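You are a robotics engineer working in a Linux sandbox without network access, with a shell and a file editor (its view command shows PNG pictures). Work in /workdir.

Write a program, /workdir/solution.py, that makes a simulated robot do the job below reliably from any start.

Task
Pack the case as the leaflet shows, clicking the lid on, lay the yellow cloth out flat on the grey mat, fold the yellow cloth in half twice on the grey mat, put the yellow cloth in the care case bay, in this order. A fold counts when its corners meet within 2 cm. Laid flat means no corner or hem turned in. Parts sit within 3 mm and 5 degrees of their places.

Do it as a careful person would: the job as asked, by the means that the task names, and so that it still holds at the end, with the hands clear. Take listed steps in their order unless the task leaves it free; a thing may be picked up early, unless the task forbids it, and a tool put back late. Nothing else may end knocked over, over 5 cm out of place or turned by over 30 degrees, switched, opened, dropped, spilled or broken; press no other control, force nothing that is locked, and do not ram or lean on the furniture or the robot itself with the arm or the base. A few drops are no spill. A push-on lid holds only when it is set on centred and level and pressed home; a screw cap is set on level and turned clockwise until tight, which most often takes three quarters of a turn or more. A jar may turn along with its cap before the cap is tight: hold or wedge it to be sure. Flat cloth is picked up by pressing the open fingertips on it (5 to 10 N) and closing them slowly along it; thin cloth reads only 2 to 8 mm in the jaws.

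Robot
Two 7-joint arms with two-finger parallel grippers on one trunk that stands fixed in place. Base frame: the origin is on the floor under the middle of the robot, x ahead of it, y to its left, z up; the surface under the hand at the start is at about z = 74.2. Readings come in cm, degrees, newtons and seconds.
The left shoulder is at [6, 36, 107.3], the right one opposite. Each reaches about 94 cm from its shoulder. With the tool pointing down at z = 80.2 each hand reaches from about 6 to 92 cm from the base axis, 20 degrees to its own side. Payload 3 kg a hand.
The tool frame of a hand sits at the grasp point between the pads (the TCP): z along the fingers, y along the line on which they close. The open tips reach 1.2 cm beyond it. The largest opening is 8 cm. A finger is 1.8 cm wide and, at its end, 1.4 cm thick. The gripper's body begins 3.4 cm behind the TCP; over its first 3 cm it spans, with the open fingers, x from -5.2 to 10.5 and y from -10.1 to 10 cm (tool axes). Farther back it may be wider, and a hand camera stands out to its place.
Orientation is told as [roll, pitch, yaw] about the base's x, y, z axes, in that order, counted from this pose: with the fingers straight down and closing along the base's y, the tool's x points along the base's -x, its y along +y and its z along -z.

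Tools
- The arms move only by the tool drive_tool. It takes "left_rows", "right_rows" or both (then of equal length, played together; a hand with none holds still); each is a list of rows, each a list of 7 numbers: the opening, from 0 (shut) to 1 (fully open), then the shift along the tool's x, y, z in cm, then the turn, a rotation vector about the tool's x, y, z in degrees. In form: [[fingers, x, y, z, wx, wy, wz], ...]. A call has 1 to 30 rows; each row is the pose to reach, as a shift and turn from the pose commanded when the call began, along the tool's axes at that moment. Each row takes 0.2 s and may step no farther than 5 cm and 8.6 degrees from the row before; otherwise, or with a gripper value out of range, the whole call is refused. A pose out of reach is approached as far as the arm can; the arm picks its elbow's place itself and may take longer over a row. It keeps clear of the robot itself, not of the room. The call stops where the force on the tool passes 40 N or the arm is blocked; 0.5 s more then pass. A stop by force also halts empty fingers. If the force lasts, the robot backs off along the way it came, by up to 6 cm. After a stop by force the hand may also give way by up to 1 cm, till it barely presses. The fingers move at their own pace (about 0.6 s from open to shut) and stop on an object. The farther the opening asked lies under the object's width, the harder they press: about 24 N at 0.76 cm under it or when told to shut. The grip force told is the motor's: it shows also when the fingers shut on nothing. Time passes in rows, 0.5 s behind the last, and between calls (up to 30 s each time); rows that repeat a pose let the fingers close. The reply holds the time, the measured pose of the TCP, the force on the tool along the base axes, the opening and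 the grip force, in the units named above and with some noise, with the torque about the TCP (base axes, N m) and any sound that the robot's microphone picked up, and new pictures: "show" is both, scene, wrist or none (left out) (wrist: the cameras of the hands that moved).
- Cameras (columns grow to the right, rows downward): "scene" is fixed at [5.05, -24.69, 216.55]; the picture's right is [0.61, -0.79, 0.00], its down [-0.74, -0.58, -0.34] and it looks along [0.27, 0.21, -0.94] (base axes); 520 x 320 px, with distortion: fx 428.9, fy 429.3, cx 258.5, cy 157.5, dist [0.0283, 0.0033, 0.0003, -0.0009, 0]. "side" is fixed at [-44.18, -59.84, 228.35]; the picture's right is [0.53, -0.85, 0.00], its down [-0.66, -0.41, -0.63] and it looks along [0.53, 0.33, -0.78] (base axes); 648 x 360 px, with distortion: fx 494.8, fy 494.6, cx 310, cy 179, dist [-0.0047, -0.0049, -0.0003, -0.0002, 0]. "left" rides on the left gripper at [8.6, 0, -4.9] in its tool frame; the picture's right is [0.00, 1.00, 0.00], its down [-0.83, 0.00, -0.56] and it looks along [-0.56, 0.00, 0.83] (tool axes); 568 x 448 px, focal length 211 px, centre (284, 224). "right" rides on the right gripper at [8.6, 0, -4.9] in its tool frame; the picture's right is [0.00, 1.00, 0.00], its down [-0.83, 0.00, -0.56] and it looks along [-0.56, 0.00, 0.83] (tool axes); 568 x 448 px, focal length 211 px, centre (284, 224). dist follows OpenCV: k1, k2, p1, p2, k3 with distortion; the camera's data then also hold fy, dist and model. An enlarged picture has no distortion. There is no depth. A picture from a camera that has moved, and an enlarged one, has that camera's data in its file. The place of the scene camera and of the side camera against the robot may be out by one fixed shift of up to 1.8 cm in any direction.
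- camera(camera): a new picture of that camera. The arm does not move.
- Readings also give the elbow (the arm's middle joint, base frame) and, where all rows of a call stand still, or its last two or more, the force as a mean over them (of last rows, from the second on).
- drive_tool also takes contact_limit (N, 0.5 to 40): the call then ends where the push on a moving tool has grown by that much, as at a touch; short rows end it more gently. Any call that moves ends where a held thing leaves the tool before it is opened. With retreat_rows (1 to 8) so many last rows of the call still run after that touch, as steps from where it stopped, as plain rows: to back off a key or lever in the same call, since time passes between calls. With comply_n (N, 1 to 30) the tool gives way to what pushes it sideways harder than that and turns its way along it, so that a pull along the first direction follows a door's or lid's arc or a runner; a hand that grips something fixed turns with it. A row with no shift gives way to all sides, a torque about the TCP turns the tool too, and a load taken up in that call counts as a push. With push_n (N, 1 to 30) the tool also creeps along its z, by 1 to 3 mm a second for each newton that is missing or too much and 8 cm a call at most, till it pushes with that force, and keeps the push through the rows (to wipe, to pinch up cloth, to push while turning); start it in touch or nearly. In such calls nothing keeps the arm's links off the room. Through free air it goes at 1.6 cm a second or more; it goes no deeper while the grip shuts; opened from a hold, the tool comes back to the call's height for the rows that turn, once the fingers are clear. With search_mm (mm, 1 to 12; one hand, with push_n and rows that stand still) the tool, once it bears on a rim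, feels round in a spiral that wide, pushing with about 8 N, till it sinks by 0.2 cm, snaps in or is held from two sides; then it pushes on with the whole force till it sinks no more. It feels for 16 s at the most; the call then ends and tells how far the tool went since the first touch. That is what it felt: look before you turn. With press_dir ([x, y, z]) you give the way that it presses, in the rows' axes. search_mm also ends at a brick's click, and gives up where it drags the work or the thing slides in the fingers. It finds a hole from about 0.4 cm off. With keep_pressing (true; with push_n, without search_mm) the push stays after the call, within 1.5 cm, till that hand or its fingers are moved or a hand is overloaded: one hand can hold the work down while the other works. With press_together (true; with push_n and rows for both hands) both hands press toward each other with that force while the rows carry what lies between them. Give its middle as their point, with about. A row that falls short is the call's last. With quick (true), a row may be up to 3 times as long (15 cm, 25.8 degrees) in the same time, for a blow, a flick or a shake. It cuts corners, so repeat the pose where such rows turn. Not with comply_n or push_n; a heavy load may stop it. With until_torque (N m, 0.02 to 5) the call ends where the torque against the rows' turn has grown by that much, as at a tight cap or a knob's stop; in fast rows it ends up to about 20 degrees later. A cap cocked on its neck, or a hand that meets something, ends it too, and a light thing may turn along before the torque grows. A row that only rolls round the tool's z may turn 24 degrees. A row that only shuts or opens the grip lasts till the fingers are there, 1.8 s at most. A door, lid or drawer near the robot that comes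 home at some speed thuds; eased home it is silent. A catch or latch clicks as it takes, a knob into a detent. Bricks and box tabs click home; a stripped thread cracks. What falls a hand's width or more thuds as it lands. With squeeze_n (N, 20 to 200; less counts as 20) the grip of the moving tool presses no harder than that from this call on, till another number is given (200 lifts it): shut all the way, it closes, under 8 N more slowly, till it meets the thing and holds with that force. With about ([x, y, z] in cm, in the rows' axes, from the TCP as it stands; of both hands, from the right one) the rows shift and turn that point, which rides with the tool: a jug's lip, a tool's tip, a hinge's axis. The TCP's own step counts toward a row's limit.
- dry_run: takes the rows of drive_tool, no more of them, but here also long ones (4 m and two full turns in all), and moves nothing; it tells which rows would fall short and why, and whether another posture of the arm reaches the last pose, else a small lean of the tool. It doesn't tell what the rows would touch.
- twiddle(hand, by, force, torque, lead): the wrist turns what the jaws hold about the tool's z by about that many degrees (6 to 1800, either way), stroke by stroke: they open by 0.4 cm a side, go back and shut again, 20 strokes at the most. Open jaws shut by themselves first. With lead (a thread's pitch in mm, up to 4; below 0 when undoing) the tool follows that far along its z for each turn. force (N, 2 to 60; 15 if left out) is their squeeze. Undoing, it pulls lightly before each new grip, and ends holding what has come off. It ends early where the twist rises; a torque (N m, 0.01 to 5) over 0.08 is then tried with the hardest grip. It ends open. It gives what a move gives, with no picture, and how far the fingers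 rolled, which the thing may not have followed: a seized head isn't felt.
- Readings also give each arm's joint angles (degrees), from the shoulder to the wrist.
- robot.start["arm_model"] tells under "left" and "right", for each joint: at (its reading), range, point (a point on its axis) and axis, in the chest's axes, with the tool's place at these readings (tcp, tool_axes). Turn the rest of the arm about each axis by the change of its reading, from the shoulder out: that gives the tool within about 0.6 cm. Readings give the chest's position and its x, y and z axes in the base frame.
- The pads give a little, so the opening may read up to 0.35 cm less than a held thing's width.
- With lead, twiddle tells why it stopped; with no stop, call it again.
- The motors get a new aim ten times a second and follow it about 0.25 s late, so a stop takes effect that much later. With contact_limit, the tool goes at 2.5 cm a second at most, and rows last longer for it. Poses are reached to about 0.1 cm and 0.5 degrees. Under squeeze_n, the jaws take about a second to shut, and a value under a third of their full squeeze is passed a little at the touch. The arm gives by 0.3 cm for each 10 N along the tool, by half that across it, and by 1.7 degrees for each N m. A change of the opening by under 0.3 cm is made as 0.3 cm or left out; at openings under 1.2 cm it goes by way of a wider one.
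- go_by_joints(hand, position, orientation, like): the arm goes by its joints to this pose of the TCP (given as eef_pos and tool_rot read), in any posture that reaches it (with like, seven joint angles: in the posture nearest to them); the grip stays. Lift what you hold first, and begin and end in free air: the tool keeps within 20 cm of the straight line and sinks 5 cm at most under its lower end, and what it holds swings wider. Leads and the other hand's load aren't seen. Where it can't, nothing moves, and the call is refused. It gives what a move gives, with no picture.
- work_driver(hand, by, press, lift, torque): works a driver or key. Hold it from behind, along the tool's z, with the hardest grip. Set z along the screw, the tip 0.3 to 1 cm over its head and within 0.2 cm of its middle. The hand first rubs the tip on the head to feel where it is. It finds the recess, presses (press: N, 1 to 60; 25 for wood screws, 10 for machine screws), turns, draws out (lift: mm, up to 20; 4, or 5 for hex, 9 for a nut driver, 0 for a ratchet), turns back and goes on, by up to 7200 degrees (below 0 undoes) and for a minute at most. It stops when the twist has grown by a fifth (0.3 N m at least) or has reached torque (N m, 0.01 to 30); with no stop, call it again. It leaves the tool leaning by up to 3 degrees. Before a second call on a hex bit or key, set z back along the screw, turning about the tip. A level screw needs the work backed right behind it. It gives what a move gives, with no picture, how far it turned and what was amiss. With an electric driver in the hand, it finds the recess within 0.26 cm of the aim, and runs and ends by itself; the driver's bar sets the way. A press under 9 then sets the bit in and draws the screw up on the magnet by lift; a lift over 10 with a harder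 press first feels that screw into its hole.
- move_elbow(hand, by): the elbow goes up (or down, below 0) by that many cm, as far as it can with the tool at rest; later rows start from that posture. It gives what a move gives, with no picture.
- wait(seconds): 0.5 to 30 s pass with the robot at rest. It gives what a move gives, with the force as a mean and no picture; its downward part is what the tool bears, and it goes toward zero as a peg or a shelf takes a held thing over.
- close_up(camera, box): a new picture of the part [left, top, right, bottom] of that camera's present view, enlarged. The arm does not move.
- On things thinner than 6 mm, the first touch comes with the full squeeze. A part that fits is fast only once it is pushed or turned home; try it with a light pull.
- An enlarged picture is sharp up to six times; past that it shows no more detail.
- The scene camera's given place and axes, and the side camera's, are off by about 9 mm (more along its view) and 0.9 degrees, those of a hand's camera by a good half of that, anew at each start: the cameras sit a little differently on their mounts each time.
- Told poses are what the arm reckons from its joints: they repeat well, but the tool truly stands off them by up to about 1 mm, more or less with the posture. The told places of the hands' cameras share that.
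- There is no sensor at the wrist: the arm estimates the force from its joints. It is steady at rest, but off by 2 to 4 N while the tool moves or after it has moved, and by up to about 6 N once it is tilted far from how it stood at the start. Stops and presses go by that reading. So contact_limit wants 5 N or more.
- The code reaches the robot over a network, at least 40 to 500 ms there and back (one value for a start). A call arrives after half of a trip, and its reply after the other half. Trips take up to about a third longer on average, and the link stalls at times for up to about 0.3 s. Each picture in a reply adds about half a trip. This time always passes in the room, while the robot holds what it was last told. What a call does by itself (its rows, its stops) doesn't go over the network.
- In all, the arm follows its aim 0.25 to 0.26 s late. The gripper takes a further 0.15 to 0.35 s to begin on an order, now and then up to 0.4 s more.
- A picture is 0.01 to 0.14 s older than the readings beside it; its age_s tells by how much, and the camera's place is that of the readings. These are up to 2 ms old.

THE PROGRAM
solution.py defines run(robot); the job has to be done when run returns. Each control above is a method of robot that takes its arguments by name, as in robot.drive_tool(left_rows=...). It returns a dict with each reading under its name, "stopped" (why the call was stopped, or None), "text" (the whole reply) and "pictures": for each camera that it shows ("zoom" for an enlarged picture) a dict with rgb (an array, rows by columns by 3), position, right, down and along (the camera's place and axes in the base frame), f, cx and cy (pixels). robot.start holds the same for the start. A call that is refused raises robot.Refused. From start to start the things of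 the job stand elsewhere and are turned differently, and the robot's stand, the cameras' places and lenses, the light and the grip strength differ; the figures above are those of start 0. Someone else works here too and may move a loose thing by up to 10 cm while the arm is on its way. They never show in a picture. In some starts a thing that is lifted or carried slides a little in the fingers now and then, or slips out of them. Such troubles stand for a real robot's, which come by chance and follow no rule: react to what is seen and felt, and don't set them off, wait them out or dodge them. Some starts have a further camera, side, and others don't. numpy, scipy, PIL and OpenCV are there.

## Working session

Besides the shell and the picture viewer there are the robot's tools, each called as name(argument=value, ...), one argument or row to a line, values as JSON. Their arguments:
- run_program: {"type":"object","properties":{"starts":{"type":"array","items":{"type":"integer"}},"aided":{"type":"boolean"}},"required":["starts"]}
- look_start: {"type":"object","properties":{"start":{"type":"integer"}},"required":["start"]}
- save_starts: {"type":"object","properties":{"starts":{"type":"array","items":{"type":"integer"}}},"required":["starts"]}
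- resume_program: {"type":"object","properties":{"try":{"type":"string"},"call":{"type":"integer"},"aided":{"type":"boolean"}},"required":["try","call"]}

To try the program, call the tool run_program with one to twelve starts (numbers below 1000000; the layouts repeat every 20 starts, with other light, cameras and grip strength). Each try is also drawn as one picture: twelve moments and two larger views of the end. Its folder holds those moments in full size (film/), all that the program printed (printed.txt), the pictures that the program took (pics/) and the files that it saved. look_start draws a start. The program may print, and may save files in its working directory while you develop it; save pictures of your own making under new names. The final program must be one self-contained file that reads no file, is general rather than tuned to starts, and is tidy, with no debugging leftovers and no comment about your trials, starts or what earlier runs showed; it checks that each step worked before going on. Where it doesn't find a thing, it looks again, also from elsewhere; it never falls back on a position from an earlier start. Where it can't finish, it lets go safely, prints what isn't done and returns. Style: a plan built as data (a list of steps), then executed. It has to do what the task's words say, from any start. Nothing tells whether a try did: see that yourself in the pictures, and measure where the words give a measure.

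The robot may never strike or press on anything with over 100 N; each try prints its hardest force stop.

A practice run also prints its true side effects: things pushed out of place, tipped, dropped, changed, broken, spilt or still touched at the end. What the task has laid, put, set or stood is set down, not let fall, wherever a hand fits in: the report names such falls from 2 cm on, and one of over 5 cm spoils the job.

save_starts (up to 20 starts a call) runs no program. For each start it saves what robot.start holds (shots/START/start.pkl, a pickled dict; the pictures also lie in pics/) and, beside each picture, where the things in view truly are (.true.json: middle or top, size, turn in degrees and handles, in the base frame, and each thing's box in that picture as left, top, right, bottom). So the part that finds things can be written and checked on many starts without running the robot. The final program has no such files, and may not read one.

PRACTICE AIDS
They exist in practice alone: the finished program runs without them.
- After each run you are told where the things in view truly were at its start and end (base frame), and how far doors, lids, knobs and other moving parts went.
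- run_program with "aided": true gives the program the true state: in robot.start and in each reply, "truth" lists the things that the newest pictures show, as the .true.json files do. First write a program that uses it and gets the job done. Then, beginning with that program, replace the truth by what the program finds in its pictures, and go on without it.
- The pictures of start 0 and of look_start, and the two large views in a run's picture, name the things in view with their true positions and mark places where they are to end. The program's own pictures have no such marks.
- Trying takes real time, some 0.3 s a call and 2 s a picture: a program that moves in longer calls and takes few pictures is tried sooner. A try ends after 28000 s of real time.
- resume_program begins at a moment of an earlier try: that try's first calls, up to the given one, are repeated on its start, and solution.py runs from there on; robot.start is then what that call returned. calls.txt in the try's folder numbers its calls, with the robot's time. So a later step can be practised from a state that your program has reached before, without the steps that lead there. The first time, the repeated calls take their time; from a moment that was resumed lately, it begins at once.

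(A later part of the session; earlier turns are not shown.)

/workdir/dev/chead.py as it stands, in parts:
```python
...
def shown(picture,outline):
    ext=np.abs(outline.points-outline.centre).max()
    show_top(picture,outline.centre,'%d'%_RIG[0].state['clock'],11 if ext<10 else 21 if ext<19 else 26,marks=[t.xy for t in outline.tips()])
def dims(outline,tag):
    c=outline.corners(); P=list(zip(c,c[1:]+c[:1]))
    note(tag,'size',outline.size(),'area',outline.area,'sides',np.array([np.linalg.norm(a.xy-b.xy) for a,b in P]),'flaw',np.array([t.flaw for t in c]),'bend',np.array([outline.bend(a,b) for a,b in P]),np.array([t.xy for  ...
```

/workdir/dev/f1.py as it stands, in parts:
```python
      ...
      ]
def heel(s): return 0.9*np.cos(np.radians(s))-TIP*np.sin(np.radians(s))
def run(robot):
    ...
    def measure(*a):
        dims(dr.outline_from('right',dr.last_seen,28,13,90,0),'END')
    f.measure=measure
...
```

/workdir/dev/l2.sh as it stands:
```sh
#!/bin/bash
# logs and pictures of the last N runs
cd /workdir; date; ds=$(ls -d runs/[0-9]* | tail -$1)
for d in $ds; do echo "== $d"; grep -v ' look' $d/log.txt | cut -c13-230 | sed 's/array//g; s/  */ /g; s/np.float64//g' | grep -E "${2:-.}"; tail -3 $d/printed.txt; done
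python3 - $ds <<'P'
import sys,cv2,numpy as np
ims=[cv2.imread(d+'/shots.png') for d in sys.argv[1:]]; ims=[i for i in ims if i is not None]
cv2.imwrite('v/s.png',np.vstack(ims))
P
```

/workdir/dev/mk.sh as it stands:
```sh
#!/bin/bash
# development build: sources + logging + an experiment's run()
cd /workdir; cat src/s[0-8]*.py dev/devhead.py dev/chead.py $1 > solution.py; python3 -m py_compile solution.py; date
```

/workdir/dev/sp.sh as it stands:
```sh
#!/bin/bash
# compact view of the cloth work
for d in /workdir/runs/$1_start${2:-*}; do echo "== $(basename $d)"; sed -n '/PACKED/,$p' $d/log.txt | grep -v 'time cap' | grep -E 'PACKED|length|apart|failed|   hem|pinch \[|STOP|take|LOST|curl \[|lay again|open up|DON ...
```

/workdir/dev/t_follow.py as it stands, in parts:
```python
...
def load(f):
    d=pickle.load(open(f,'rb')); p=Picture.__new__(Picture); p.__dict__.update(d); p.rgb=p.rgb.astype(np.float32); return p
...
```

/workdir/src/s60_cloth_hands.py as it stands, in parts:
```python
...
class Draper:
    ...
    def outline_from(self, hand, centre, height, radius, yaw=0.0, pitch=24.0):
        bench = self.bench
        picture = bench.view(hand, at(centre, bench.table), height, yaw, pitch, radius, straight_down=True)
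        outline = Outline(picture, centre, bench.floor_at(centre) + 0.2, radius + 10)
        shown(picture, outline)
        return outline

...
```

resume_program(
  try="083_start24",
  call=376,
  aided=true,
)

```text
start 24: the program ran to its end; ended at 835 s after 20 calls; force stops 0; side effects: none; picture: runs/099_start24/film.png
truly, at the start (base frame, cm): polish bottle middle [34.4, 31.3, 78.4], turned 97.0 degrees; wax tin middle [31.8, 9.9, 75.8], turned 87.0 degrees; rouge stick middle [53.9, 8.3, 77.0], turned 69.0 degrees; wax brush middle [47.4, 15.8, 77.8], turned -155.0 degrees; red lid middle [39.7, 13.4, 74.6], turned 93.0 degrees; yellow cloth middle [60.4, 19.4, 76.1], its own corners [[56.4, 30.2, 74.1], [56.2, 20.6, 74.6], [70.2, 15.6, 74.1], [53.8, 10.5, 74.1]], 25% lying open; grey mat top [51.0, -13.5, 74.2], turned -90.0 degrees; care case bay top [44.1, -46.0, 74.6], turned -90.0 degrees; pine care case middle [48.0, -46.0, 75.7], turned -90.0 degrees
truly, at the end (base frame, cm): polish bottle middle [58.0, -37.4, 78.9], turned 97.0 degrees; wax tin middle [58.1, -43.9, 76.4], turned 86.0 degrees; rouge stick middle [58.0, -50.0, 77.6], turned 34.0 degrees; wax brush middle [58.0, -54.9, 78.4], turned -155.0 degrees; red lid middle [58.1, -43.9, 77.9], turned 73.0 degrees; yellow cloth middle [50.1, -6.2, 74.8], its own corners [[44.4, -0.3, 74.3], [43.1, 0.8, 74.3], [43.0, 1.4, 74.4], [43.7, -0.2, 75.1]], 26% lying open; grey mat top [51.0, -13.5, 74.2], turned -90.0 degrees; care case bay top [44.1, -46.0, 74.6], turned -90.0 degrees
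```

resume_program(
  try="083_start24",
  call=376,
  aided=true,
)

```text
start 24: the program ran to its end; ended at 809 s after 11 calls; force stops 0; side effects: care cloth is still touched; picture: runs/100_start24/film.png
truly, at the start (base frame, cm): polish bottle middle [34.4, 31.3, 78.4], turned 97.0 degrees; wax tin middle [31.8, 9.9, 75.8], turned 87.0 degrees; rouge stick middle [53.9, 8.3, 77.0], turned 69.0 degrees; wax brush middle [47.4, 15.8, 77.8], turned -155.0 degrees; red lid middle [39.7, 13.4, 74.6], turned 93.0 degrees; yellow cloth middle [60.4, 19.4, 76.1], its own corners [[56.4, 30.2, 74.1], [56.2, 20.6, 74.6], [70.2, 15.6, 74.1], [53.8, 10.5, 74.1]], 25% lying open; grey mat top [51.0, -13.5, 74.2], turned -90.0 degrees; care case bay top [44.1, -46.0, 74.6], turned -90.0 degrees; pine care case middle [48.0, -46.0, 75.7], turned -90.0 degrees
truly, at the end (base frame, cm): polish bottle middle [58.0, -37.4, 78.9], turned 97.0 degrees; wax tin middle [58.1, -43.9, 76.4], turned 86.0 degrees; rouge stick middle [58.0, -50.0, 77.6], turned 34.0 degrees; wax brush middle [58.0, -54.9, 78.4], turned -155.0 degrees; red lid middle [58.1, -43.9, 77.9], turned 73.0 degrees; yellow cloth middle [50.9, -9.9, 74.5], its own corners [[63.3, -2.5, 74.7], [63.5, -2.1, 74.7], [38.0, -2.4, 74.3], [38.2, -3.7, 74.9]], 48% lying open; grey mat top [51.0, -13.5, 74.2], turned -90.0 degrees; care case bay top [44.1, -46.0, 74.6], turned -90.0 degrees; pine care case middle [48.0, -46.0, 75.7], turned -90.0 degrees; leaflet middle [80.3, -47.3, 87.3], turned -93.0 degrees
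```

resume_program(
  try="083_start24",
  call=376,
  aided=true,
)

```text
start 24: the program ran to its end; ended at 836 s after 20 calls; force stops 0; side effects: none; picture: runs/101_start24/film.png
truly, at the start (base frame, cm): polish bottle middle [34.4, 31.3, 78.4], turned 97.0 degrees; wax tin middle [31.8, 9.9, 75.8], turned 87.0 degrees; rouge stick middle [53.9, 8.3, 77.0], turned 69.0 degrees; wax brush middle [47.4, 15.8, 77.8], turned -155.0 degrees; red lid middle [39.7, 13.4, 74.6], turned 93.0 degrees; yellow cloth middle [60.4, 19.4, 76.1], its own corners [[56.4, 30.2, 74.1], [56.2, 20.6, 74.6], [70.2, 15.6, 74.1], [53.8, 10.5, 74.1]], 25% lying open; grey mat top [51.0, -13.5, 74.2], turned -90.0 degrees; care case bay top [44.1, -46.0, 74.6], turned -90.0 degrees; pine care case middle [48.0, -46.0, 75.7], turned -90.0 degrees
truly, at the end (base frame, cm): polish bottle middle [58.0, -37.4, 78.9], turned 97.0 degrees; wax tin middle [58.1, -43.9, 76.4], turned 86.0 degrees; rouge stick middle [58.0, -50.0, 77.6], turned 34.0 degrees; wax brush middle [58.0, -54.9, 78.4], turned -155.0 degrees; red lid middle [58.1, -43.9, 77.9], turned 73.0 degrees; yellow cloth middle [52.2, -6.4, 74.6], its own corners [[45.8, 0.5, 74.3], [44.8, 0.6, 74.4], [45.7, 0.9, 74.4], [47.0, -0.1, 75.1]], 26% lying open; grey mat top [51.0, -13.5, 74.2], turned -90.0 degrees; care case bay top [44.1, -46.0, 74.6], turned -90.0 degrees
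```

resume_program(
  try="083_start24",
  call=376,
  aided=true,
)

```text
start 24: the program ran to its end; ended at 814 s after 11 calls; force stops 0; side effects: care cloth is still touched; picture: runs/102_start24/film.png
truly, at the start (base frame, cm): polish bottle middle [34.4, 31.3, 78.4], turned 97.0 degrees; wax tin middle [31.8, 9.9, 75.8], turned 87.0 degrees; rouge stick middle [53.9, 8.3, 77.0], turned 69.0 degrees; wax brush middle [47.4, 15.8, 77.8], turned -155.0 degrees; red lid middle [39.7, 13.4, 74.6], turned 93.0 degrees; yellow cloth middle [60.4, 19.4, 76.1], its own corners [[56.4, 30.2, 74.1], [56.2, 20.6, 74.6], [70.2, 15.6, 74.1], [53.8, 10.5, 74.1]], 25% lying open; grey mat top [51.0, -13.5, 74.2], turned -90.0 degrees; care case bay top [44.1, -46.0, 74.6], turned -90.0 degrees; pine care case middle [48.0, -46.0, 75.7], turned -90.0 degrees
truly, at the end (base frame, cm): polish bottle middle [58.0, -37.4, 78.9], turned 97.0 degrees; wax tin middle [58.1, -43.9, 76.4], turned 86.0 degrees; rouge stick middle [58.0, -50.0, 77.6], turned 34.0 degrees; wax brush middle [58.0, -54.9, 78.4], turned -155.0 degrees; red lid middle [58.1, -43.9, 77.9], turned 73.0 degrees; yellow cloth middle [51.1, -10.7, 74.4], its own corners [[65.4, -4.9, 74.8], [65.6, -4.5, 74.8], [36.4, -4.0, 74.3], [37.0, -5.3, 74.9]], 49% lying open; grey mat top [51.0, -13.5, 74.2], turned -90.0 degrees; care case bay top [44.1, -46.0, 74.6], turned -90.0 degrees; pine care case middle [48.0, -46.0, 75.7], turned -90.0 degrees; leaflet middle [80.3, -47.3, 87.3], turned -93.0 degrees
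```

```bash
cd /workdir; dev/l2.sh 4 'VAR|press|pinch|STOP|crowd|END \[|TROU|laid' | sed -E 's/\[\[.*\]\]//'
```

```text
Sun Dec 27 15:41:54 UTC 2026
== runs/099_start24
VARIANT 0 {'ro': 5.0, 'lo': 5.0, 'push': 7, 'out': 0.0, 'splay': 0, 'cover': -0.9}
press None [([-0.02, -0.11, 0.2 ]), ([0. , 0.06, 0.15])]
pinch [0.37, 0.16]
 laid  0.24 3.4 {01:2.0,02:2.6,12:0.7,03:1.8,13:1.3,23:1.9}
END  0.26 2.3 {01:1.7,02:2.2,12:0.6,03:1.1,13:1.4,23:1.9}
== runs/100_start24
VARIANT 1 {'ro': 3.2, 'lo': 5.0, 'push': 7, 'out': 0.0, 'splay': 15, 'cover': -0.2}
press None [([ 0.01, -0.09, 0.2 ]), ([0. , 0.12, 0.11])]
pinch [0.53, 0.0]
TROUBLE lost
== runs/101_start24
VARIANT 2 {'ro': 7.5, 'lo': 7.0, 'push': 7, 'out': 0.0, 'splay': 15, 'cover': -0.2}
press None [([-0.03, -0.02, 0.15]), ([0. , 0.08, 0.11])]
pinch [0.3, 0.35]
 laid  0.23 3.9 {01:1.3,02:0.4,12:1.1,03:1.5,13:2.5,23:1.7}
END  0.26 2.6 {01:1.0,02:0.4,12:0.9,03:1.6,13:2.4,23:1.8}
== runs/102_start24
VARIANT 3 {'ro': 5.0, 'lo': 5.0, 'push': 3, 'out': 0.0, 'splay': 15, 'cover': -0.2}
press None [([0.05, 0.05, 0.32]), ([-0.05, 0.08, 0.12])]
pinch [0.0, 0.0]
TROUBLE lost
```

View /workdir/v/s.png

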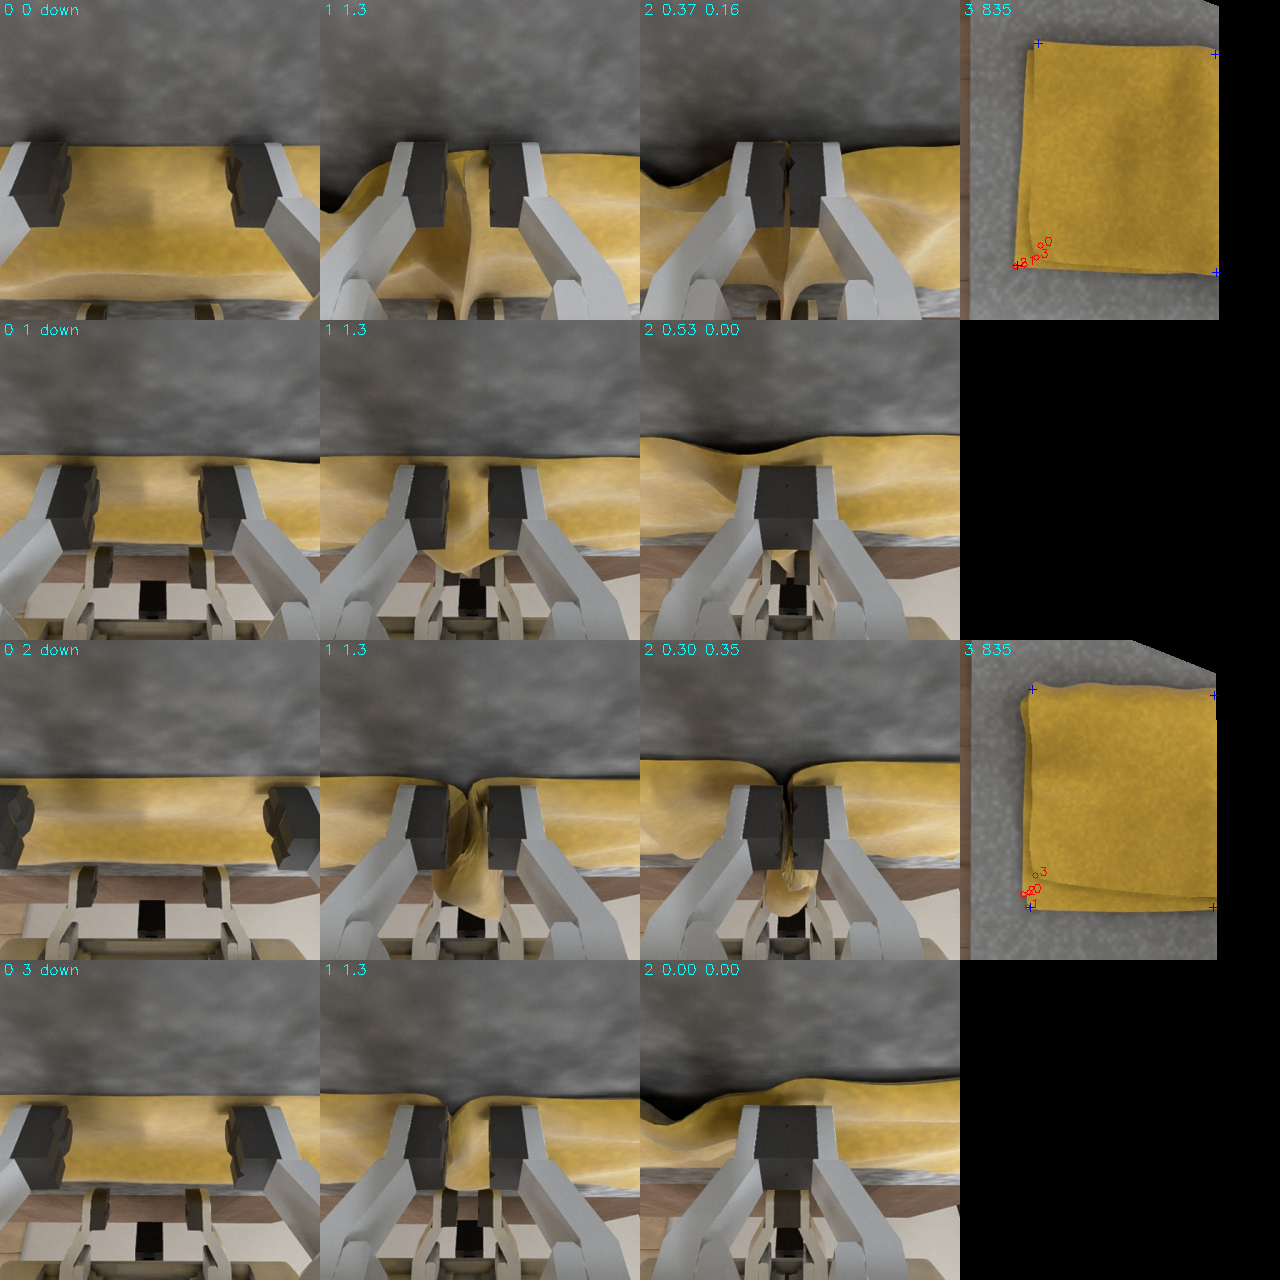

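```bash
cd /workdir; for d in runs/099* runs/10[0-2]*; do tail -1 $d/log.txt | cut -c1-14; stat -c '%y' $d/log.txt; done
python3 - <<'E'
s=open('/workdir/dev/f1.py').read()
a=s.index('VARS='); b=s.index('def heel')
s=s[:a]+'''VARS=[dict(splay=0,cover=-0.7,ro=7.5,lo=6.,push=9),
      dict(splay=6,cover=-0.3,ro=7.8,lo=5.,push=7),
      dict(splay=0,cover=-1.1,ro=7.,lo=7.,push=10),
      ]
'''+s[b:]
s=s.replace("dims(dr.outline_from('right',dr.last_seen,28,13,90,0),'END')","dims(dr.outline_from('right',dr.last_seen,28,16,90,15),'END')")
open('/workdir/dev/f1.py','w').write(s)
s=open('/workdir/dev/chead.py').read()
s=s.replace("11 if ext<10 else 21","11 if ext<11.5 else 21")
open('/workdir/dev/chead.py','w').write(s)
E
echo 0 > dev/variant; dev/mk.sh dev/f1.py
```

```text
 835.0 1340 EN
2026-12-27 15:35:04.498984298 +0000
 808.8   55 TR
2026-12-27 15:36:53.804411228 +0000
 835.6  109 EN
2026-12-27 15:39:29.570972394 +0000
 813.7   65 TR
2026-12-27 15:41:18.300278814 +0000
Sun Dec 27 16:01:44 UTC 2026
```

```bash
cd /workdir; diff <(sed -n '/^class Draper/,/^class Hem/p' runs/083_start22/solution.py) <(sed -n '/^class Draper/,/^class Hem/p' runs/098_start40/solution.py) | cut -c1-170; for d in runs/083_start{22,23,24,26,30,31,34,45} runs/098_start{40,42,43,44,46,48,51,52,57,65,78}; do echo "== $d $(grep -c crowded $d/log.txt)"; sed -n '/FLAT/,$p' $d/log.txt | awk '/DONE fold the cloth in half$/{exit} {print}' | grep -E 'hung|laid|crowd|STOP' | tail -3| cut -c14-130; done
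```

```text
86c86,87
<         rig.move({hand: [raised(touch, rig.pose(hand)[2]), raised(touch, touch[2] + 1.8)] for hand, touch in touches.items()})
---
>         for hand, touch in touches.items():
>             rig.go(hand, raised(touch, rig.pose(hand)[2]), raised(touch, touch[2] + 1.8))
99c100,101
<         self.rig.move({hand: [self.rig.pose(hand) + pose((0, 14 * SIDE[hand]), 6)] for hand in hands})
---
>         for hand in sorted(hands, key=SIDE.get):
>             self.rig.go(hand, self.rig.pose(hand) + pose((0, 14 * SIDE[hand]), 6))
110c112
<     def pinch(self, touches, opening=GATHER, anchor=np.zeros(2), push=7):
---
>     def pinch(self, touches, opening=GATHER, anchor=np.zeros(2), push=7, least=None):
113c115,116
<         The finger toward `anchor` keeps its place, and the other one does the gathering.
---
>         The finger toward a unit `anchor` keeps its place, and the other one does the gathering; a longer one draws it that way.
>         `least` gives, for hands that need several layers, the thickness that shows that they have them.
121c124
<         rig.move({hand: [rig.pose(hand) + pose(0.45 * anchor, 0.12)] for hand in touches}, rest=4)
---
>         rig.move({hand: [rig.pose(hand) + pose(0.45 * anchor / max(np.linalg.norm(anchor), 1), 0.12)] for hand in touches}, rest=4)
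126c129
<         return self.holds()
---
>         return self.holds() and all(rig.width(hand) > (least or {}).get(hand, 0.13) for hand in touches)
185c188
< PINCHES = ((INSET, GATHER, 0.0), (3.0, 4.6, 0.0), (3.0, 4.4, -45.0), (3.4, 4.6, -90.0))
---
> PINCHES = ((INSET, GATHER, 0.0), (3.0, 4.4, -45.0), (3.0, 4.6, 0.0), (3.4, 4.6, -90.0))
== runs/083_start22 0
  hung [[36.7,6.2,4.2],[37.0,3.3,4.2],[65.8,3.7,4.1],[65.6,5.1,4.2]] 0.07 18.7 {01:2.9,23:1.4}
  laid [[36.1,1.9,0.4],[36.7,1.7,0.1],[66.0,1.7,0.1],[65.6,1.8,0.8]] 0.49 2.8 {01:0.7,23:0.8}
== runs/083_start23 0
  hung [[76.0,14.2,4.7],[47.3,15.2,4.5],[46.3,15.5,3.9],[75.4,14.5,5.2]] 0.09 19.1 {12:1.2,03:0.8}
  laid [[75.8,11.0,0.1],[46.5,11.2,0.4],[45.8,12.0,0.7],[75.4,11.9,0.1]] 0.49 3.0 {12:1.1,03:1.0}
== runs/083_start24 0
  hung [[65.4,0.4,4.3],[65.3,0.2,4.4],[36.0,-0.9,3.8],[36.8,-0.3,4.4]] 0.09 18.7 {01:0.2,23:1.2}
  laid [[65.5,-3.3,0.4],[65.7,-3.4,0.3],[36.0,-3.2,0.1],[36.5,-3.7,0.7]] 0.49 2.9 {01:0.2,23:0.9}
== runs/083_start26 0
  hung [[41.1,14.7,4.1],[70.5,15.0,4.4],[71.1,15.1,4.3],[42.0,15.0,4.6]] 0.08 19.0 {12:0.6,03:1.1}
  laid [[41.1,11.8,0.2],[70.7,11.6,0.2],[70.8,12.1,0.4],[41.6,11.2,0.4]] 0.5 2.8 {12:0.5,03:0.8}
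== runs/083_start30 0
  hung [[41.2,14.7,3.9],[42.5,15.6,4.3],[70.8,14.7,4.7],[70.7,14.6,4.6]] 0.09 18.9 {01:1.6,23:0.2}
  laid [[40.8,11.3,0.1],[41.8,11.4,1.1],[70.5,11.6,0.9],[70.6,11.5,0.9]] 0.5 2.8 {01:1.4,23:0.1}
== runs/083_start31 0
   STOP left hand out of reach, approached as far as the arm can row 3 (row 3: the arm would meet the other arm; shor
  hung [[31.9,-6.0,2.5],[60.7,-6.1,4.3],[61.2,-6.0,3.6],[32.3,-6.9,2.7]] 0.09 18.4 {12:0.9,03:1.0}
  laid [[31.4,-8.3,0.1],[60.7,-8.4,0.1],[61.0,-8.6,0.1],[31.7,-8.8,0.1]] 0.49 2.8 {12:0.4,03:0.6}
== runs/083_start34 0
  hung [[46.6,9.6,3.8],[76.3,9.9,4.4],[75.8,9.3,4.6],[46.9,8.7,4.1]] 0.09 18.9 {12:0.8,03:1.0}
  laid [[46.2,6.8,0.1],[76.0,6.9,0.1],[75.7,5.6,0.1],[46.5,6.2,0.1]] 0.5 2.8 {12:1.3,03:0.7}
   STOP left hand out of reach, approached as far as the arm can row 3 (row 3: the arm would meet the other arm; shor
== runs/083_start45 0
  hung [[47.0,11.3,4.2],[75.8,9.4,4.9],[76.3,9.2,4.5],[47.0,10.1,4.4]] 0.07 19.1 {12:0.7,03:1.2}
  laid [[46.2,6.6,0.9],[75.7,6.7,0.1],[76.3,6.0,0.2],[46.6,6.4,0.6]] 0.5 2.8 {12:0.9,03:0.5}
   STOP left hand out of reach, approached as far as the arm can row 3 (row 3: the arm would meet the other arm; shor
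== runs/098_start40 1
  hung [[35.7,6.7,4.5],[36.7,8.9,4.1],[65.7,11.9,4.9],[64.9,9.8,4.2]] 0.12 18.7 {01:2.4,23:2.4}
  crowded row 6 (row 6: the arm would meet the other arm; short by 1.3 cm and 2.0 degrees) [[24.4, 32.51, 134.11], [2
  laid [[35.5,4.6,0.1],[36.2,6.5,0.1],[65.3,6.5,1.0],[64.7,6.3,0.7]] 0.5 2.8 {01:2.0,23:0.7}
== runs/098_start42 0
  hung [[36.1,2.8,4.6],[36.9,4.5,4.1],[66.0,7.2,4.6],[64.8,5.8,4.4]] 0.11 18.7 {01:1.9,23:1.9}
  laid [[35.9,-0.1,0.1],[36.4,1.6,0.4],[65.8,1.9,1.0],[65.0,1.4,0.6]] 0.5 2.9 {01:1.8,23:1.0}
== runs/098_start43 0
  hung [[75.8,17.1,4.5],[46.9,13.3,4.5],[45.8,12.8,4.8],[74.9,14.6,4.1]] 0.12 18.8 {12:1.2,03:2.7}
  laid [[75.6,11.8,0.2],[46.4,11.1,0.1],[45.8,10.5,0.1],[74.9,11.8,0.1]] 0.49 3.0 {12:0.8,03:0.7}
== runs/098_start44 58
  hung [[65.9,1.6,4.6],[65.0,0.5,4.5],[35.9,-2.2,4.5],[37.1,-1.2,4.4]] 0.11 18.8 {01:1.4,23:1.6}
  laid [[65.8,-3.2,0.3],[64.6,-3.3,0.3],[35.1,-6.6,0.4],[36.6,-3.9,0.3]] 0.5 3.0 {01:1.2,23:3.1}
== runs/098_start46 0
  hung [[41.3,13.1,4.5],[43.1,13.0,4.5],[71.3,16.8,4.7],[69.0,16.2,5.1]] 0.11 18.7 {01:1.8,23:2.4}
  laid [[41.2,10.4,0.1],[43.2,11.1,0.1],[70.9,11.7,1.6],[69.0,10.1,0.8]] 0.49 2.7 {01:2.1,23:2.6}
== runs/098_start48 0
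  hung [[31.5,-0.6,4.1],[31.6,-1.8,5.0],[59.8,-1.5,4.3],[60.8,1.9,4.5]] 0.11 18.7 {01:1.5,23:3.5}
  laid [[31.4,-3.2,0.1],[31.4,-4.9,0.1],[60.8,-3.4,0.1],[61.0,-3.1,0.2]] 0.49 2.7 {01:1.7,23:0.4}
== runs/098_start51 0
  hung [[60.6,-5.2,4.0],[60.2,-2.8,5.2],[31.3,-6.5,4.0],[31.4,-6.8,4.6]] 0.11 18.8 {01:2.7,23:0.7}
  laid [[60.7,-8.3,0.1],[60.4,-8.6,0.7],[31.0,-8.2,0.1],[31.0,-8.9,0.1]] 0.5 2.8 {01:0.7,23:0.7}
== runs/098_start52 0
  hung [[41.3,-5.7,3.9],[69.8,-5.4,5.4],[70.8,-5.4,3.9],[41.6,-6.2,4.9]] 0.11 18.7 {12:1.8,03:1.2}
  laid [[41.2,-8.4,0.1],[70.4,-8.3,0.1],[70.7,-8.3,0.1],[41.3,-10.4,0.4]] 0.49 3.2 {12:0.3,03:2.0}
== runs/098_start57 0
  hung [[46.9,-6.5,4.4],[47.3,-6.5,4.3],[76.1,-4.9,4.3],[75.2,-5.7,4.6]] 0.1 18.7 {01:0.4,23:1.2}
  laid [[46.4,-9.8,0.4],[47.0,-8.4,0.1],[76.2,-8.2,0.1],[75.2,-8.6,0.1]] 0.5 2.8 {01:1.6,23:1.1}
== runs/098_start65 1
  hung [[75.8,10.5,4.1],[46.7,7.3,4.6],[46.6,8.4,3.9],[75.9,10.5,4.6]] 0.11 18.8 {12:1.3,03:0.5}
  laid [[75.6,6.7,0.1],[46.6,4.9,0.1],[46.2,6.7,0.1],[75.9,6.6,0.1]] 0.49 2.7 {12:1.8,03:0.3}
  crowded row 2 (row 2: the arm would meet the other arm; short by 1.1 cm and 0.0 degrees) [[17.59, 13.6, 128.09], [3
== runs/098_start78 0
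  hung [[50.9,8.0,4.4],[51.9,8.7,4.2],[81.2,10.8,4.5],[79.5,10.9,4.1]] 0.11 18.7 {01:1.2,23:1.7}
  laid [[50.5,4.9,0.1],[51.5,6.3,0.1],[80.9,7.0,0.3],[80.2,6.7,0.2]] 0.5 3.1 {01:1.7,23:0.8}
```

```bash
cd /workdir; sed -n '/DONE fold the cloth in half again/,$p' runs/098_start57/log.txt | grep -v ' look' | head -32 | cut -c1-230 | sed 's/array//g; s/  */ /g; s/np.float64//g' | tail -20; grep -n 'CASE_\(LENGTH\|WIDTH\|HEIGHT\|FLOOR\|RACK\) *=\|^BAY\|^RACK\|^CASE' src/*.py; dev/sp.sh 098 | cut -c1-900
```

```text
 895.7 1713 excess [0.88 0.29] 0.92
 906.5 1730 press ('r', ([ 63.17, -11.21, 92.11, 0. ]), ([ 0.01, -0.03, 0.14]), (5.3))
 909.1 1741 STOP close stopped in row 9 (right hand): the held thing left the tool; the commanded pose is now the measured one
 914.6 1762 pinch [('right', 0.23)]
 914.6 1762 pinched [[48.2,-7.1,0.4],[49.5,-6.6,0.3],[50.1,-6.0,0.1],[48.3,-7.4,0.3]] 0.24 3.4 {01:1.4,02:2.2,12:0.9,03:0.3,13:1.4,23:2.3}
 922.2 1798 towed [[75.9,-14.8,0.5],[75.2,-16.4,0.2],[75.1,-16.3,0.1],[75.6,-14.5,0.4]] 0.24 3.3 {01:1.8,02:1.7,12:0.2,03:0.4,13:2.0,23:1.9}
 927.0 1823 towed [[63.5,-17.6,0.7],[63.3,-20.2,0.4],[63.9,-19.1,0.1],[63.1,-17.3,0.6]] 0.23 3.3 {01:2.6,02:1.7,12:1.3,03:0.5,13:2.9,23:2.0}
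 932.9 1853 STOP stopped in row 25 (right hand): the force on the tool passed its limit at 40 N (the readings are from after th None
 932.9 1853 towed [[61.2,-43.8,0.4],[61.8,-46.4,0.1],[61.9,-45.2,-0.1],[60.9,-43.7,0.4]] 0.21 5.9 {01:2.7,02:1.6,12:1.2,03:0.3,13:2.9,23:1.9}
 937.9 1874 toppled [[61.2,-44.2,0.5],[61.7,-46.7,0.1],[61.9,-45.5,-0.1],[60.8,-44.0,0.4]] 0.24 5.6 {01:2.6,02:1.6,12:1.2,03:0.5,13:2.9,23:1.9}
 944.6 1890 measure size [14.63 15.53] area 193.48 sides [13.31 10.51 13.41 14.33] flaw [1.05 0.93 1.26 0.61] bend [1.38 0.6 0.6 1.15] [[48.6, -58.4], [61.4, -54.7], [61.0, -44.2], [47.6, -44.1]]
 944.6 1890 measure [[61.2,-44.2,0.5],[61.7,-46.7,0.2],[61.9,-45.5,-0.1],[60.8,-44.0,0.4]] 0.24 5.3 {01:2.6,02:1.6,12:1.3,03:0.5,13:2.9,23:1.9}
 944.6 1890 excess [-0.07 0.83] 0.85
 944.6 1890 TROUBLE put the cloth in the bay the corners of the cloth do not meet
 946.9 1893 spread [[61.2,-44.2,0.5],[61.7,-46.7,0.2],[61.9,-45.5,-0.1],[60.8,-44.0,0.4]] 0.24 5.3 {01:2.6,02:1.6,12:1.3,03:0.5,13:2.9,23:1.9}
 946.9 1893 hem [4.99 5.08 3.51 3.53] 0.23 0 0
 946.9 1893 open up
 946.9 1893 take right 135.0 true 3 13.3
 958.2 1907 press ('r', ([ 49.63, -46.18, -90.02, 0. ]), ([0.01, 0. , 0.02]), (1.1))
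 968.5 1932 pinch [('right', 0.21)]
src/s20_parts.py:75:CASE_LENGTH, CASE_WIDTH, CASE_HEIGHT = 29.0, 24.0, 3.4
src/s20_parts.py:76:CASE_FLOOR, CASE_RACK = 0.6, 2.05  # heights over the table of its floor and of the rack with the holes
src/s20_parts.py:77:BAY_MIDDLE, RACK_EDGE = -3.9, 6.2
== 098_start40
 PACKED@351|S0.3|OPEN|L-135 c2 0.2=0.23|len 34.15|R90 c0 5.5=0.23|apart 22.97|R135 c1 0.0=0.0|R90 c1 0.1=0.19|S0.83|S0.93|S0.91|S0.97|c0.04|c0.41|c0.16|c0.33|S0.99|curl 37. -16.87 -0.18 true 0 0.4|c0.39|c0.24|c0.37|DONE@636 FLAT=0.23 R 0.23|excess 0.6 0.37 0.97|DONE@687 in half=0.42 R 0.19|excess 0.77 0.89 0.92|TROUBLE@772 in half again the corners of do not meet|S0.25|OPEN|L45 c3 14.2=1.37|len 20.86|L-90 c3 5.7|STOPheld=0.27|len 25.38|L-90 c1 2.3=0.19|len 31.34|R90 c3 5.5=0.19|apart 26.23|R135 c2 0.1=0.27|
== 098_start41
 PACKED@314|S0.25|OPEN|L-135 c2 0.2=0.24|len 33.93|R90 c0 5.5=0.2|apart 22.75|R135 c3 0.4=0.0|R90 c3 1.6=0.22|S0.93|S0.98|S0.98|c0.09|c1.46|curl 70.03 7.37 -0.28 true 2 0.6|c0.52|S0.97|c0.14|c1.64|c0.05|c0.47|S0.98|c0.16|c2.7|c0.08|c0.49|S1.0|c0.1|c1.73|c0.02|c0.31|S0.98|c0.12|c1.64|c0.1|c0.29|S0.99|c0.12|c2.74|curl 73.37 7.34 -0.19 true 2 0.6|c0.29|S0.98|c0.15|c2.59|curl 73.95 6.98 -0.04 true 2 0.3|c0.34|S0.99|c0.22|c2.1|curl 67.38 7.27 -0.07 true 2 0.4|c0.29|S0.98|c0.25|c2.5|c0.18|c0.31|AGAIN -0 -1 0.73T|L-90 c1 0.4=0.22|R90 c0 1.8=0.0|R135 c0 0.3=0.0|R90 c0 0.2|STOP 40 N=0.11|R-180 c0 0.3|STOP 40 N=0.0|FAIL|
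== 098_start42
 PACKED@331|S0.21|OPEN|L-135 c0 5.1=0.41|len 22.14|L-90 c2 0.5=0.0|L45 c2 0.3=0.2|len 23.52|L-90 c0 0.3=0.1|L45 c0 0.2=0.17|len 25.79|L-90 c2 0.3=0.24|len 33.82|R90 c0 5.6=0.24|apart 22.64|R135 c3 1.8=0.2|S0.79|AGAIN -0 -1 1.12F|L90 c1 0.5=0.24|R-90 c0 0.6=0.0|R135 c0 0.4=0.0|R-90 c0 0.2|STOP 40 N=0.31|S0.9|S0.97|S0.99|c0.31|c1.54|curl 66.01 7.08 -0.01 true 2 0.2|c0.46|S0.98|c0.38|c2.07|curl 66.29 6.8 -0.04 true 2 0.1|c0.41|S0.98|c0.37|c2.06|c0.03|c0.45|S1.0|c0.42|c1.41|c0.0|c0.46|S0.99|c0.36|c2.01|curl 69.13 5.8 -0.01 true 2 0.1|c0.51|S1.0|c0.24|c1.55|c0.05|c0.4|S0.99|c0.39|c1.69|c0.02|c0.45|S1.0|c0.31|c0.6|curl 68.33 7.22 -0.02 true 2 0.2|c0.48|DONE@1224 FLAT=0.2 R 0.2|excess 0.73 0.14 0.98|DONE@1276 in half=0.34 R 0.17|excess 0.6 0.1 0.98|DONE@1364 in half again|excess 0.6 0.1 0.97|STOPheld=0.17|excess 0.6 0.2 0.96=0.2|excess 0.8 0.2 0.95=0.2|TROUBLE@1442 in the bay the folded cloth c
== 098_start43
 PACKED@362|S0.21|OPEN|L-135 c2 0.3=0.2|len 34.1|R90 c0 5.5=0.04|R135 c0 5.0=0.2|apart 22.07|R135 c1 0.2|STOPheld=0.0|R90 c1 0.3=0.23|S0.48|OPEN|L0 c3 1.1=0.2|len 28.72|R90 c1 5.4=0.2|apart 24.35|R135 c2 0.3=0.2|S0.6|AGAIN 80 -1 0.83F|L90 c1 0.1=0.2|R-90 c2 0.6=0.0|R135 c2 0.2=0.2|S0.96|S0.99|S1.0|curl 47. -12.23 -0.03 true 2 0.4|c1.29|c0.29|c0.43|S0.99|c0.39|c0.37|c0.23|c0.44|DONE@869 FLAT=0.2 R 0.2|excess 0.32 0.23 0.99|DONE@916 in half|STOPheld=0.27 R 0.2=0.47 R 0.2|excess 0.6 -0.17 0.95|DONE@1048 in half again|excess 0.5 -0.17 0.95|STOPheld=0.31|excess 0.25 0. 0.92|DONE@1096 in the bay|
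== 098_start44
 PACKED@412|S0.24|OPEN|L-135 c2 0.1=0.0|L-90 c2 0.1=0.0|L-180 c2 0.1=0.16|len 23.24|L-90 c0 0.2=0.12|L-135 c0 0.5=0.2|len 33.55|R90 c2 5.7=0.16|apart 23.86|R135 c1 1.9=0.2|S0.76|AGAIN -9 -1 1.12F|L90 c3 0.5=0.2|R-90 c2 0.6=0.2|S0.96|S1.0|S1.01|c0.19|c0.43|c0.3|c0.6|DONE@842 FLAT=0.2 R 0.2|excess 1.24 0.46 0.96|DONE@891 in half=0.0 R 0.16=0.27 R 0.16|TROUBLE@1026 in half again the strip could not be pinched|S0.45|AGAIN 97 1 0.71F|L90 c2 0.5=0.23|R90 c0 0.4=0.2|STOP stopped in row 7 R hand: the force on the tool passed its limit at 44 N the readings are from after the None|STOP stopped in row 5 L hand: the force on the tool passed its limit at 44 N the readings are from after the None|STOP stopped in row 5 L hand: the force on the tool passed its limit at 43 N the readings are from after the None|STOP stopped in row 6 L hand: the force on the tool passed its limit at 42 N the readings are 
== 098_start46
 PACKED@528|S0.29|OPEN|L-135 c2 0.3=0.23|len 31.75|R90 c0 6.0=0.2|apart 21.91|R135 c1 0.2=0.2|S0.87|S0.92|S0.97|c0.17|c1.69|c0.07|c1.92|S0.98|c0.17|c2.25|c0.21|c2.88|S0.98|c0.38|c3.41|c0.16|c1.57|S0.99|c0.37|c1.81|c0.15|c0.58|S0.98|c0.33|c2.66|c0.08|c0.53|S0.99|c0.26|c0.75|c0.17|c0.23|DONE@1025 FLAT=0.2 R 0.2|excess 0.68 0.1 0.98|DONE@1075 in half=0.3 R 0.17|excess 0.85 0.01 0.94|DONE@1165 in half again|excess 0.9 0.02 0.94=0.17|excess 0.43 0.11 0.94=0.26|excess 0.26 1.36 0.94|DONE@1238 in the bay|
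== 098_start48
 PACKED@308|S0.2|OPEN|L-135 c2 0.2=0.23|len 34.67|R90 c0 5.4=0.0|R135 c0 4.8=0.13|R90 c0 5.1=0.17|apart 21.84|R135 c1 0.1=0.3|S0.78|AGAIN -0 -1 1.46F|L90 c3 5.3=0.23|R-90 c0 0.5=0.0|R135 c0 0.2|STOP 40 N=0.0|R-90 c0 0.2=0.0|R-180 c0 0.2|STOP 40 N|STOP 40 N=0.0|FAIL|S0.77|AGAIN 90 1 0.99F|L-90 c3 5.3=0.26|R90 c2 3.8|STOPheld=0.23|S0.77|AGAIN 4 -1 0.96F|L90 c0 0.3|STOPheld=0.0|L-135 c0 0.3=0.2|R-90 c1 3.4=0.0|R135 c1 0.7|STOP 40 N=0.0|R-90 c1 0.3|STOP 40 N=0.17|S0.9|S0.98|S0.99|c0.66|c0.53|curl 60.63 2.18 -0.18 true 3 0.4|c0.13|DONE@895 FLAT=0.23 R 0.2|excess 0.65 0.17 0.98|DONE@940 in half=0.53 R 0.0|STOP 40 N=0.59 R 0.26|excess 0.39 0.41 0.98|DONE@1076 in half again|excess 0.35 0.4 0.97|STOPheld=0.46|excess 0.36 0.31 0.99|DONE@1124 in the bay|
== 098_start51
 PACKED@441|S0.26|OPEN|L-135 c3 0.2=0.22|len 28.48|L-90 c1 0.2=0.26|len 29.28|R90 c3 5.5=0.29|apart 25.08|R135 c0 0.3=0.99|S0.94|AGAIN -1 -1 0.7F|L90 c2 0.3=0.0|L45 c2 0.2=0.29|R-90 c3 2.6=0.22|S0.97|S1.0|S1.0|c0.24|c0.32|c1.1|c0.04|DONE@814 FLAT=0.22 R 0.22|excess 0.47 0.17 0.98|DONE@863 in half|STOP 40 N=0.35 R 0.0=0.29 R 0.24|TROUBLE@1028 in half again the strip could not be pinched|S0.42|OPEN|L-135 c2 0.4=0.18|len 34.72|R90 c0 5.6=0.18|apart 21.47|R135 c3 0.1=0.0|R90 c3 0.3=0.07|R-180 c3 0.4=0.0|CLOTH LOST R 48.64 0.47 76.2|R90 c3 0.3=0.29|
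== 098_start52
 PACKED@287|S0.29|OPEN|L-135 c2 0.3=0.2|len 33.98|R90 c0 5.5=0.2|apart 20.11|R135 c1 0.3=0.17|STOPheld|lost91|FAIL|S0.34|OPEN|L-135 c3 0.4=0.17|len 27.13|L-90 c1 4.2=0.23|len 29.85|R90 c3 3.3=0.2|apart 24.88|R135 c2 0.3=0.2|S0.95|AGAIN -8 -1 0.5F|L90 c0 0.3=0.0|L-135 c0 0.2=0.17|R-90 c3 6.6=0.0|R135 c3 4.0=0.0|R-90 c3 0.1=0.2|S0.91|S0.97|S0.99|c0.1|c0.04|c0.37|c0.05|S0.98|c0.1|curl 71.97 -31.1 -0.17 true 2 0.4|c2.19|c0.14|S0.98|c0.07|curl 72.52 -30.45 -0.1 true 2 0.4|c3.27|c0.08|S0.98|c0.03|curl 73.01 -29.94 -0.03 true 2 0.3|c2.98|c0.1|S1.0|c0.18|curl 67.85 -31.45 -0.1 true 2 0.4|c0.75|c0.02|DONE@1072 FLAT=0.2 R 0.25|excess 0.77 0.34 0.96|DONE@1126 in half|STOPheld=0.17 R 0.17=0.42 R 0.2|excess 0.72 -0.23 0.91|TROUBLE@1308 in half again the corners of do not meet|S0.25|OPEN|L-135 c2 0.3|STOPheld=0.17|len 25.98|L-90 c2 7.8|STOPheld=0.25|len 25.57|L-90 c3 0.2=0.17|len 32.62|R90 c2 5.6=0.0|
== 098_start57
 PACKED@343|S0.31|OPEN|L-135 c2 0.3=0.24|len 34.63|R90 c0 5.6=0.21|apart 23.93|R135 c3 0.2=0.0|R90 c3 0.3=0.22|S0.92|AGAIN -3 -1 1.93F|L90 c1 1.7=0.2|R-90 c0 1.0|STOPheld=0.2|S0.96|S0.99|S1.0|c0.63|c0.9|curl 75.39 -3.37 -0.12 true 2 0.4|c0.44|DONE@696 FLAT=0.25 R 0.24|excess 0.89 0.18 0.97|DONE@755 in half=0.39 R 0.2|excess 0.83 0.28 0.95|DONE@860 in half again|excess 0.77 0.21 0.95|STOPheld=0.2|excess 0.88 0.29 0.92|STOPheld=0.23|STOP 40 N|excess -0.07 0.83 0.85|TROUBLE@944 in the bay the corners of do not meet|S0.23|OPEN|R135 c3 13.3=0.21|L-90 c3 0.2=0.21|len 32.88|R90 c1 5.6=0.23|apart 24.48|R135 c0 0.3=0.0|CLOTH LOST R 63.82 -2.05 76.1|R90 c0 0.2=0.0|R-180 c0 0.2=0.0|R90 c0 0.1=0.2|
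== 098_start65
 PACKED@423|S0.3|OPEN|L-135 c3 1.6=0.28|len 31.15|R90 c1 5.6=0.24|apart 25.42|R135 c0 0.2=0.24|S0.83|S0.99|S0.99|c0.33|c0.09|c0.09|c0.1|DONE@641 FLAT=0.2 R 0.24|excess 0.57 0.18 0.97|DONE@699 in half=0.36 R 0.16|excess 0.4 1.73 0.87|TROUBLE@805 in half again the corners of do not meet|S0.25|OPEN|L-135 c3 14.1=0.0|L-90 c3 14.2=0.2|len 22.76|L-90 c1 0.4=0.2|len 33.45|R90 c3 5.5=0.24|apart 24.83|R135 c2 0.3|STOPheld=0.16|
== 098_start78
 PACKED@439|S0.29|OPEN|L-135 c2 0.3=0.2|len 35.07|R90 c0 5.6=0.2|apart 21.55|R135 c3 1.8=0.0|R90 c3 1.0=0.0|R-180 c3 1.6=0.0|R90 c3 0.6=0.2|S0.89|S0.99|S0.99|c0.24|c0.25|curl 80.52 12.67 -0.16 true 2 0.4|c0.35|DONE@713 FLAT=0.2 R 0.2|excess 0.78 0.16 0.96|DONE@770 in half=0.28 R 0.18=0.4 R 0.4|excess 0.73 0.06 0.96|DONE@944 in half again|excess 0.67 0.07 0.95|STOPheld=0.2|excess 1.06 -0.01 0.91|TROUBLE@973 in the bay the corners of do not meet|S0.24|OPEN|L-135 c0 0.2=0.2|len 33.94|R90 c3 5.5=0.22|apart 23.97|R135 c2 0.7=0.2|
```

```bash
cd /workdir; grep -n 'follow case\|case Frame\|^.* case ' runs/098_start57/log.txt | tail -3 | cut -c1-200; python3 - <<'E'
import pickle
d=pickle.load(open('/workdir/runs/098_start57/bench.pkl','rb')); print(d['mat'],d['case'],d['table'])
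E
awk '$2>912 && $2<940' runs/098_start57/calls.txt | tr '\n' ';'; ls runs/098_start57/film; echo;  sed -n '/PACKED/,$p' runs/098_start44/log.txt | grep -v ' look' | sed -n '/lay again 9/,$p' | head -24 | cut -c1-240 | sed 's/array//g; s/  */ /g; s/np.float64//g'; grep -h -B2 -A1 'STOP.*40 N' runs/098_start4[128]/log.txt | grep -v look | cut -c1-200 | sed 's/array//g; s/  */ /g; s/np.float64//g' | head -24
```

```text
72: 284.1  374 case Frame(origin=array([ 57.96, -51.13]), yaw=0.5792147239436503) 0 err [-0.04 -0.13]
83: 329.8  441 case Frame(origin=array([ 57.93, -51.15]), yaw=0.5792147239436503) 0 err [-0.07 -0.15]
199: 864.3 1649 follow case Frame(origin=array([ 58.01, -51.01]), yaw=0.5792147239436503) Frame(origin=array([ 57.93, -51.15]), yaw=0.5792147239436503)
{'origin': array([ 60.92186375, -18.47512216]), 'yaw': 0.0} {'origin': array([ 57.93302981, -51.14758928]), 'yaw': 0.5792147239436503} 74.0
366 913.2 s drive_tool;367 914.6 s drive_tool;368 919.4 s drive_tool;369 922.2 s drive_tool;370 927.0 s drive_tool;371 932.9 s drive_tool;372 935.3 s drive_tool;373 937.9 s drive_tool;00_0s.png
01_41s.png
02_94s.png
03_138s.png
04_193s.png
05_278s.png
06_434s.png
07_605s.png
08_797s.png
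09_935s.png
10_1100s.png
11_1240s.png

1033.8 1944 lay again 97.14 1 0.71 False
1033.8 1944 take left 90.0 true 2 0.5
1049.6 1957 press ('l', ([ 38.27, -8.92, -127.86, 0. ]), ([-0.02, -0.06, 0.09]), (4.6))
1059.2 1989 pinch [('left', 0.23)]
1059.2 1989 pinched [[64.2,-3.9,0.2],[63.2,-3.7,0.2],[36.7,-7.3,0.2],[39.6,-7.3,1.6]] 0.45 3.4 {01:1.0,23:3.2}
1059.2 1989 take right 90.0 true 0 0.4
1070.3 2025 press ('r', ([ 62.37, -5.9 , 142.14, -0. ]), ([0.02, 0.02, 0.14]), (4.6))
1079.8 2053 pinch [('right', 0.2)]
1079.8 2053 pinched [[62.7,-6.1,1.2],[63.1,-4.1,0.9],[36.6,-7.2,0.2],[39.5,-7.3,1.6]] 0.45 3.4 {01:2.1,23:3.2}
1091.7 2090 STOP stopped in row 7 (right hand): the force on the tool passed its limit at 44 N (the readings are from after the None
1093.3 2095 STOP stopped in row 5 (left hand): the force on the tool passed its limit at 44 N (the readings are from after the None
1095.0 2100 STOP stopped in row 5 (left hand): the force on the tool passed its limit at 43 N (the readings are from after the None
1096.4 2104 hung [[34.2,-23.4,30.5],[34.0,-25.0,6.6],[26.2,-11.7,11.0],[32.6,-0.6,30.6]] 0.13 31.4 {}
1096.4 2104 [(0.2, ([ -1.5, -13.6, -0.1])), (0.2, ([ 1.1, 12.2, 1.6]))]
1098.2 2109 STOP stopped in row 6 (left hand): the force on the tool passed its limit at 42 N (the readings are from after the None
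1100.0 2114 STOP stopped in row 5 (right hand): the force on the tool passed its limit at 43 N (the readings are from after the None
1101.6 2118 STOP stopped in row 5 (right hand): the force on the tool passed its limit at 42 N (the readings are from after the None
1107.3 2136 STOP stopped in row 4 (left hand): the force on the tool passed its limit at 42 N (the readings are from after the None
1121.3 2166 spread [[68.1,-22.1,0.1],[39.6,-22.3,0.1],[44.3,-10.7,0.3],[64.9,5.3,1.6]] 0.75 3.5 {}
1121.3 2166 hem [1.33 2.68 1.63 2.16] 0.75 0 0
1121.3 2166 lay again -1.25 -1 2.16 False
1121.3 2166 take left 90.0 true 2 8.5
1138.0 2183 press ('l', ([ 42. , -4.92, -136.25, 0. ]), ([0.06, 0.02, 0.11]), (2.9))
1147.5 2209 pinch [('left', 0.23)]
 933.1 1797 take right 90.0 true 0 0.2
 941.1 1823 press ('r', ([ 39.68, -19.44, -45.28, 0. ]), ([0.1 , 0.02, 0.13]), (2.2))
 944.4 1832 STOP close stopped in row 8 (right hand): the force on the tool passed its limit at 40 N (the readings are from after the
 948.7 1846 pinch [('right', 0.11)]
--
 964.9 1904 close again stopped in row 1 (right hand): the force on the tool passed its limit at 40 N (t 2.77
 966.5 1909 close again stopped in row 4 (right hand): the force on the tool passed its limit at 40 N (t 2.29
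 966.5 1909 STOP close stopped in row 4 (right hand): the force on the tool passed its limit at 40 N (the readings are from after the
 970.6 1921 pinch [('right', 0.0)]
--
 776.1 1854 take right -90.0 true 0 0.2
 788.1 1889 press ('r', ([ 42.75, -21.39, 134.11, -0. ]), ([ 0.04, -0. , 0.14]), (0.8))
 791.9 1901 STOP stopped in row 1 (right hand): the force on the tool passed its limit at 40 N (the readings are from after the None
 794.5 1910 pinch [('right', 0.31)]
--
 534.3 1244 close again stopped in row 4 (right hand): the force on the tool passed its limit at 40 N (t 3.04
 535.6 1248 close again stopped in row 4 (right hand): the force on the tool passed its limit at 40 N (t 2.74
 535.6 1248 STOP close stopped in row 4 (right hand): the force on the tool passed its limit at 40 N (the readings are from after the
 539.2 1260 pinch [('right', 0.0)]
--
 566.0 1333 take right -180.0 true 0 0.2
 574.6 1352 STOP stopped in row 5 (right hand): the force on the tool passed its limit at 40 N (the readings are from after the None
 574.6 1352 press ('r', ([ 35.89, -18.47, 44.88, 0. ]), ([ 0.01, -0.04, 0.16]), (-0.2))
--
```

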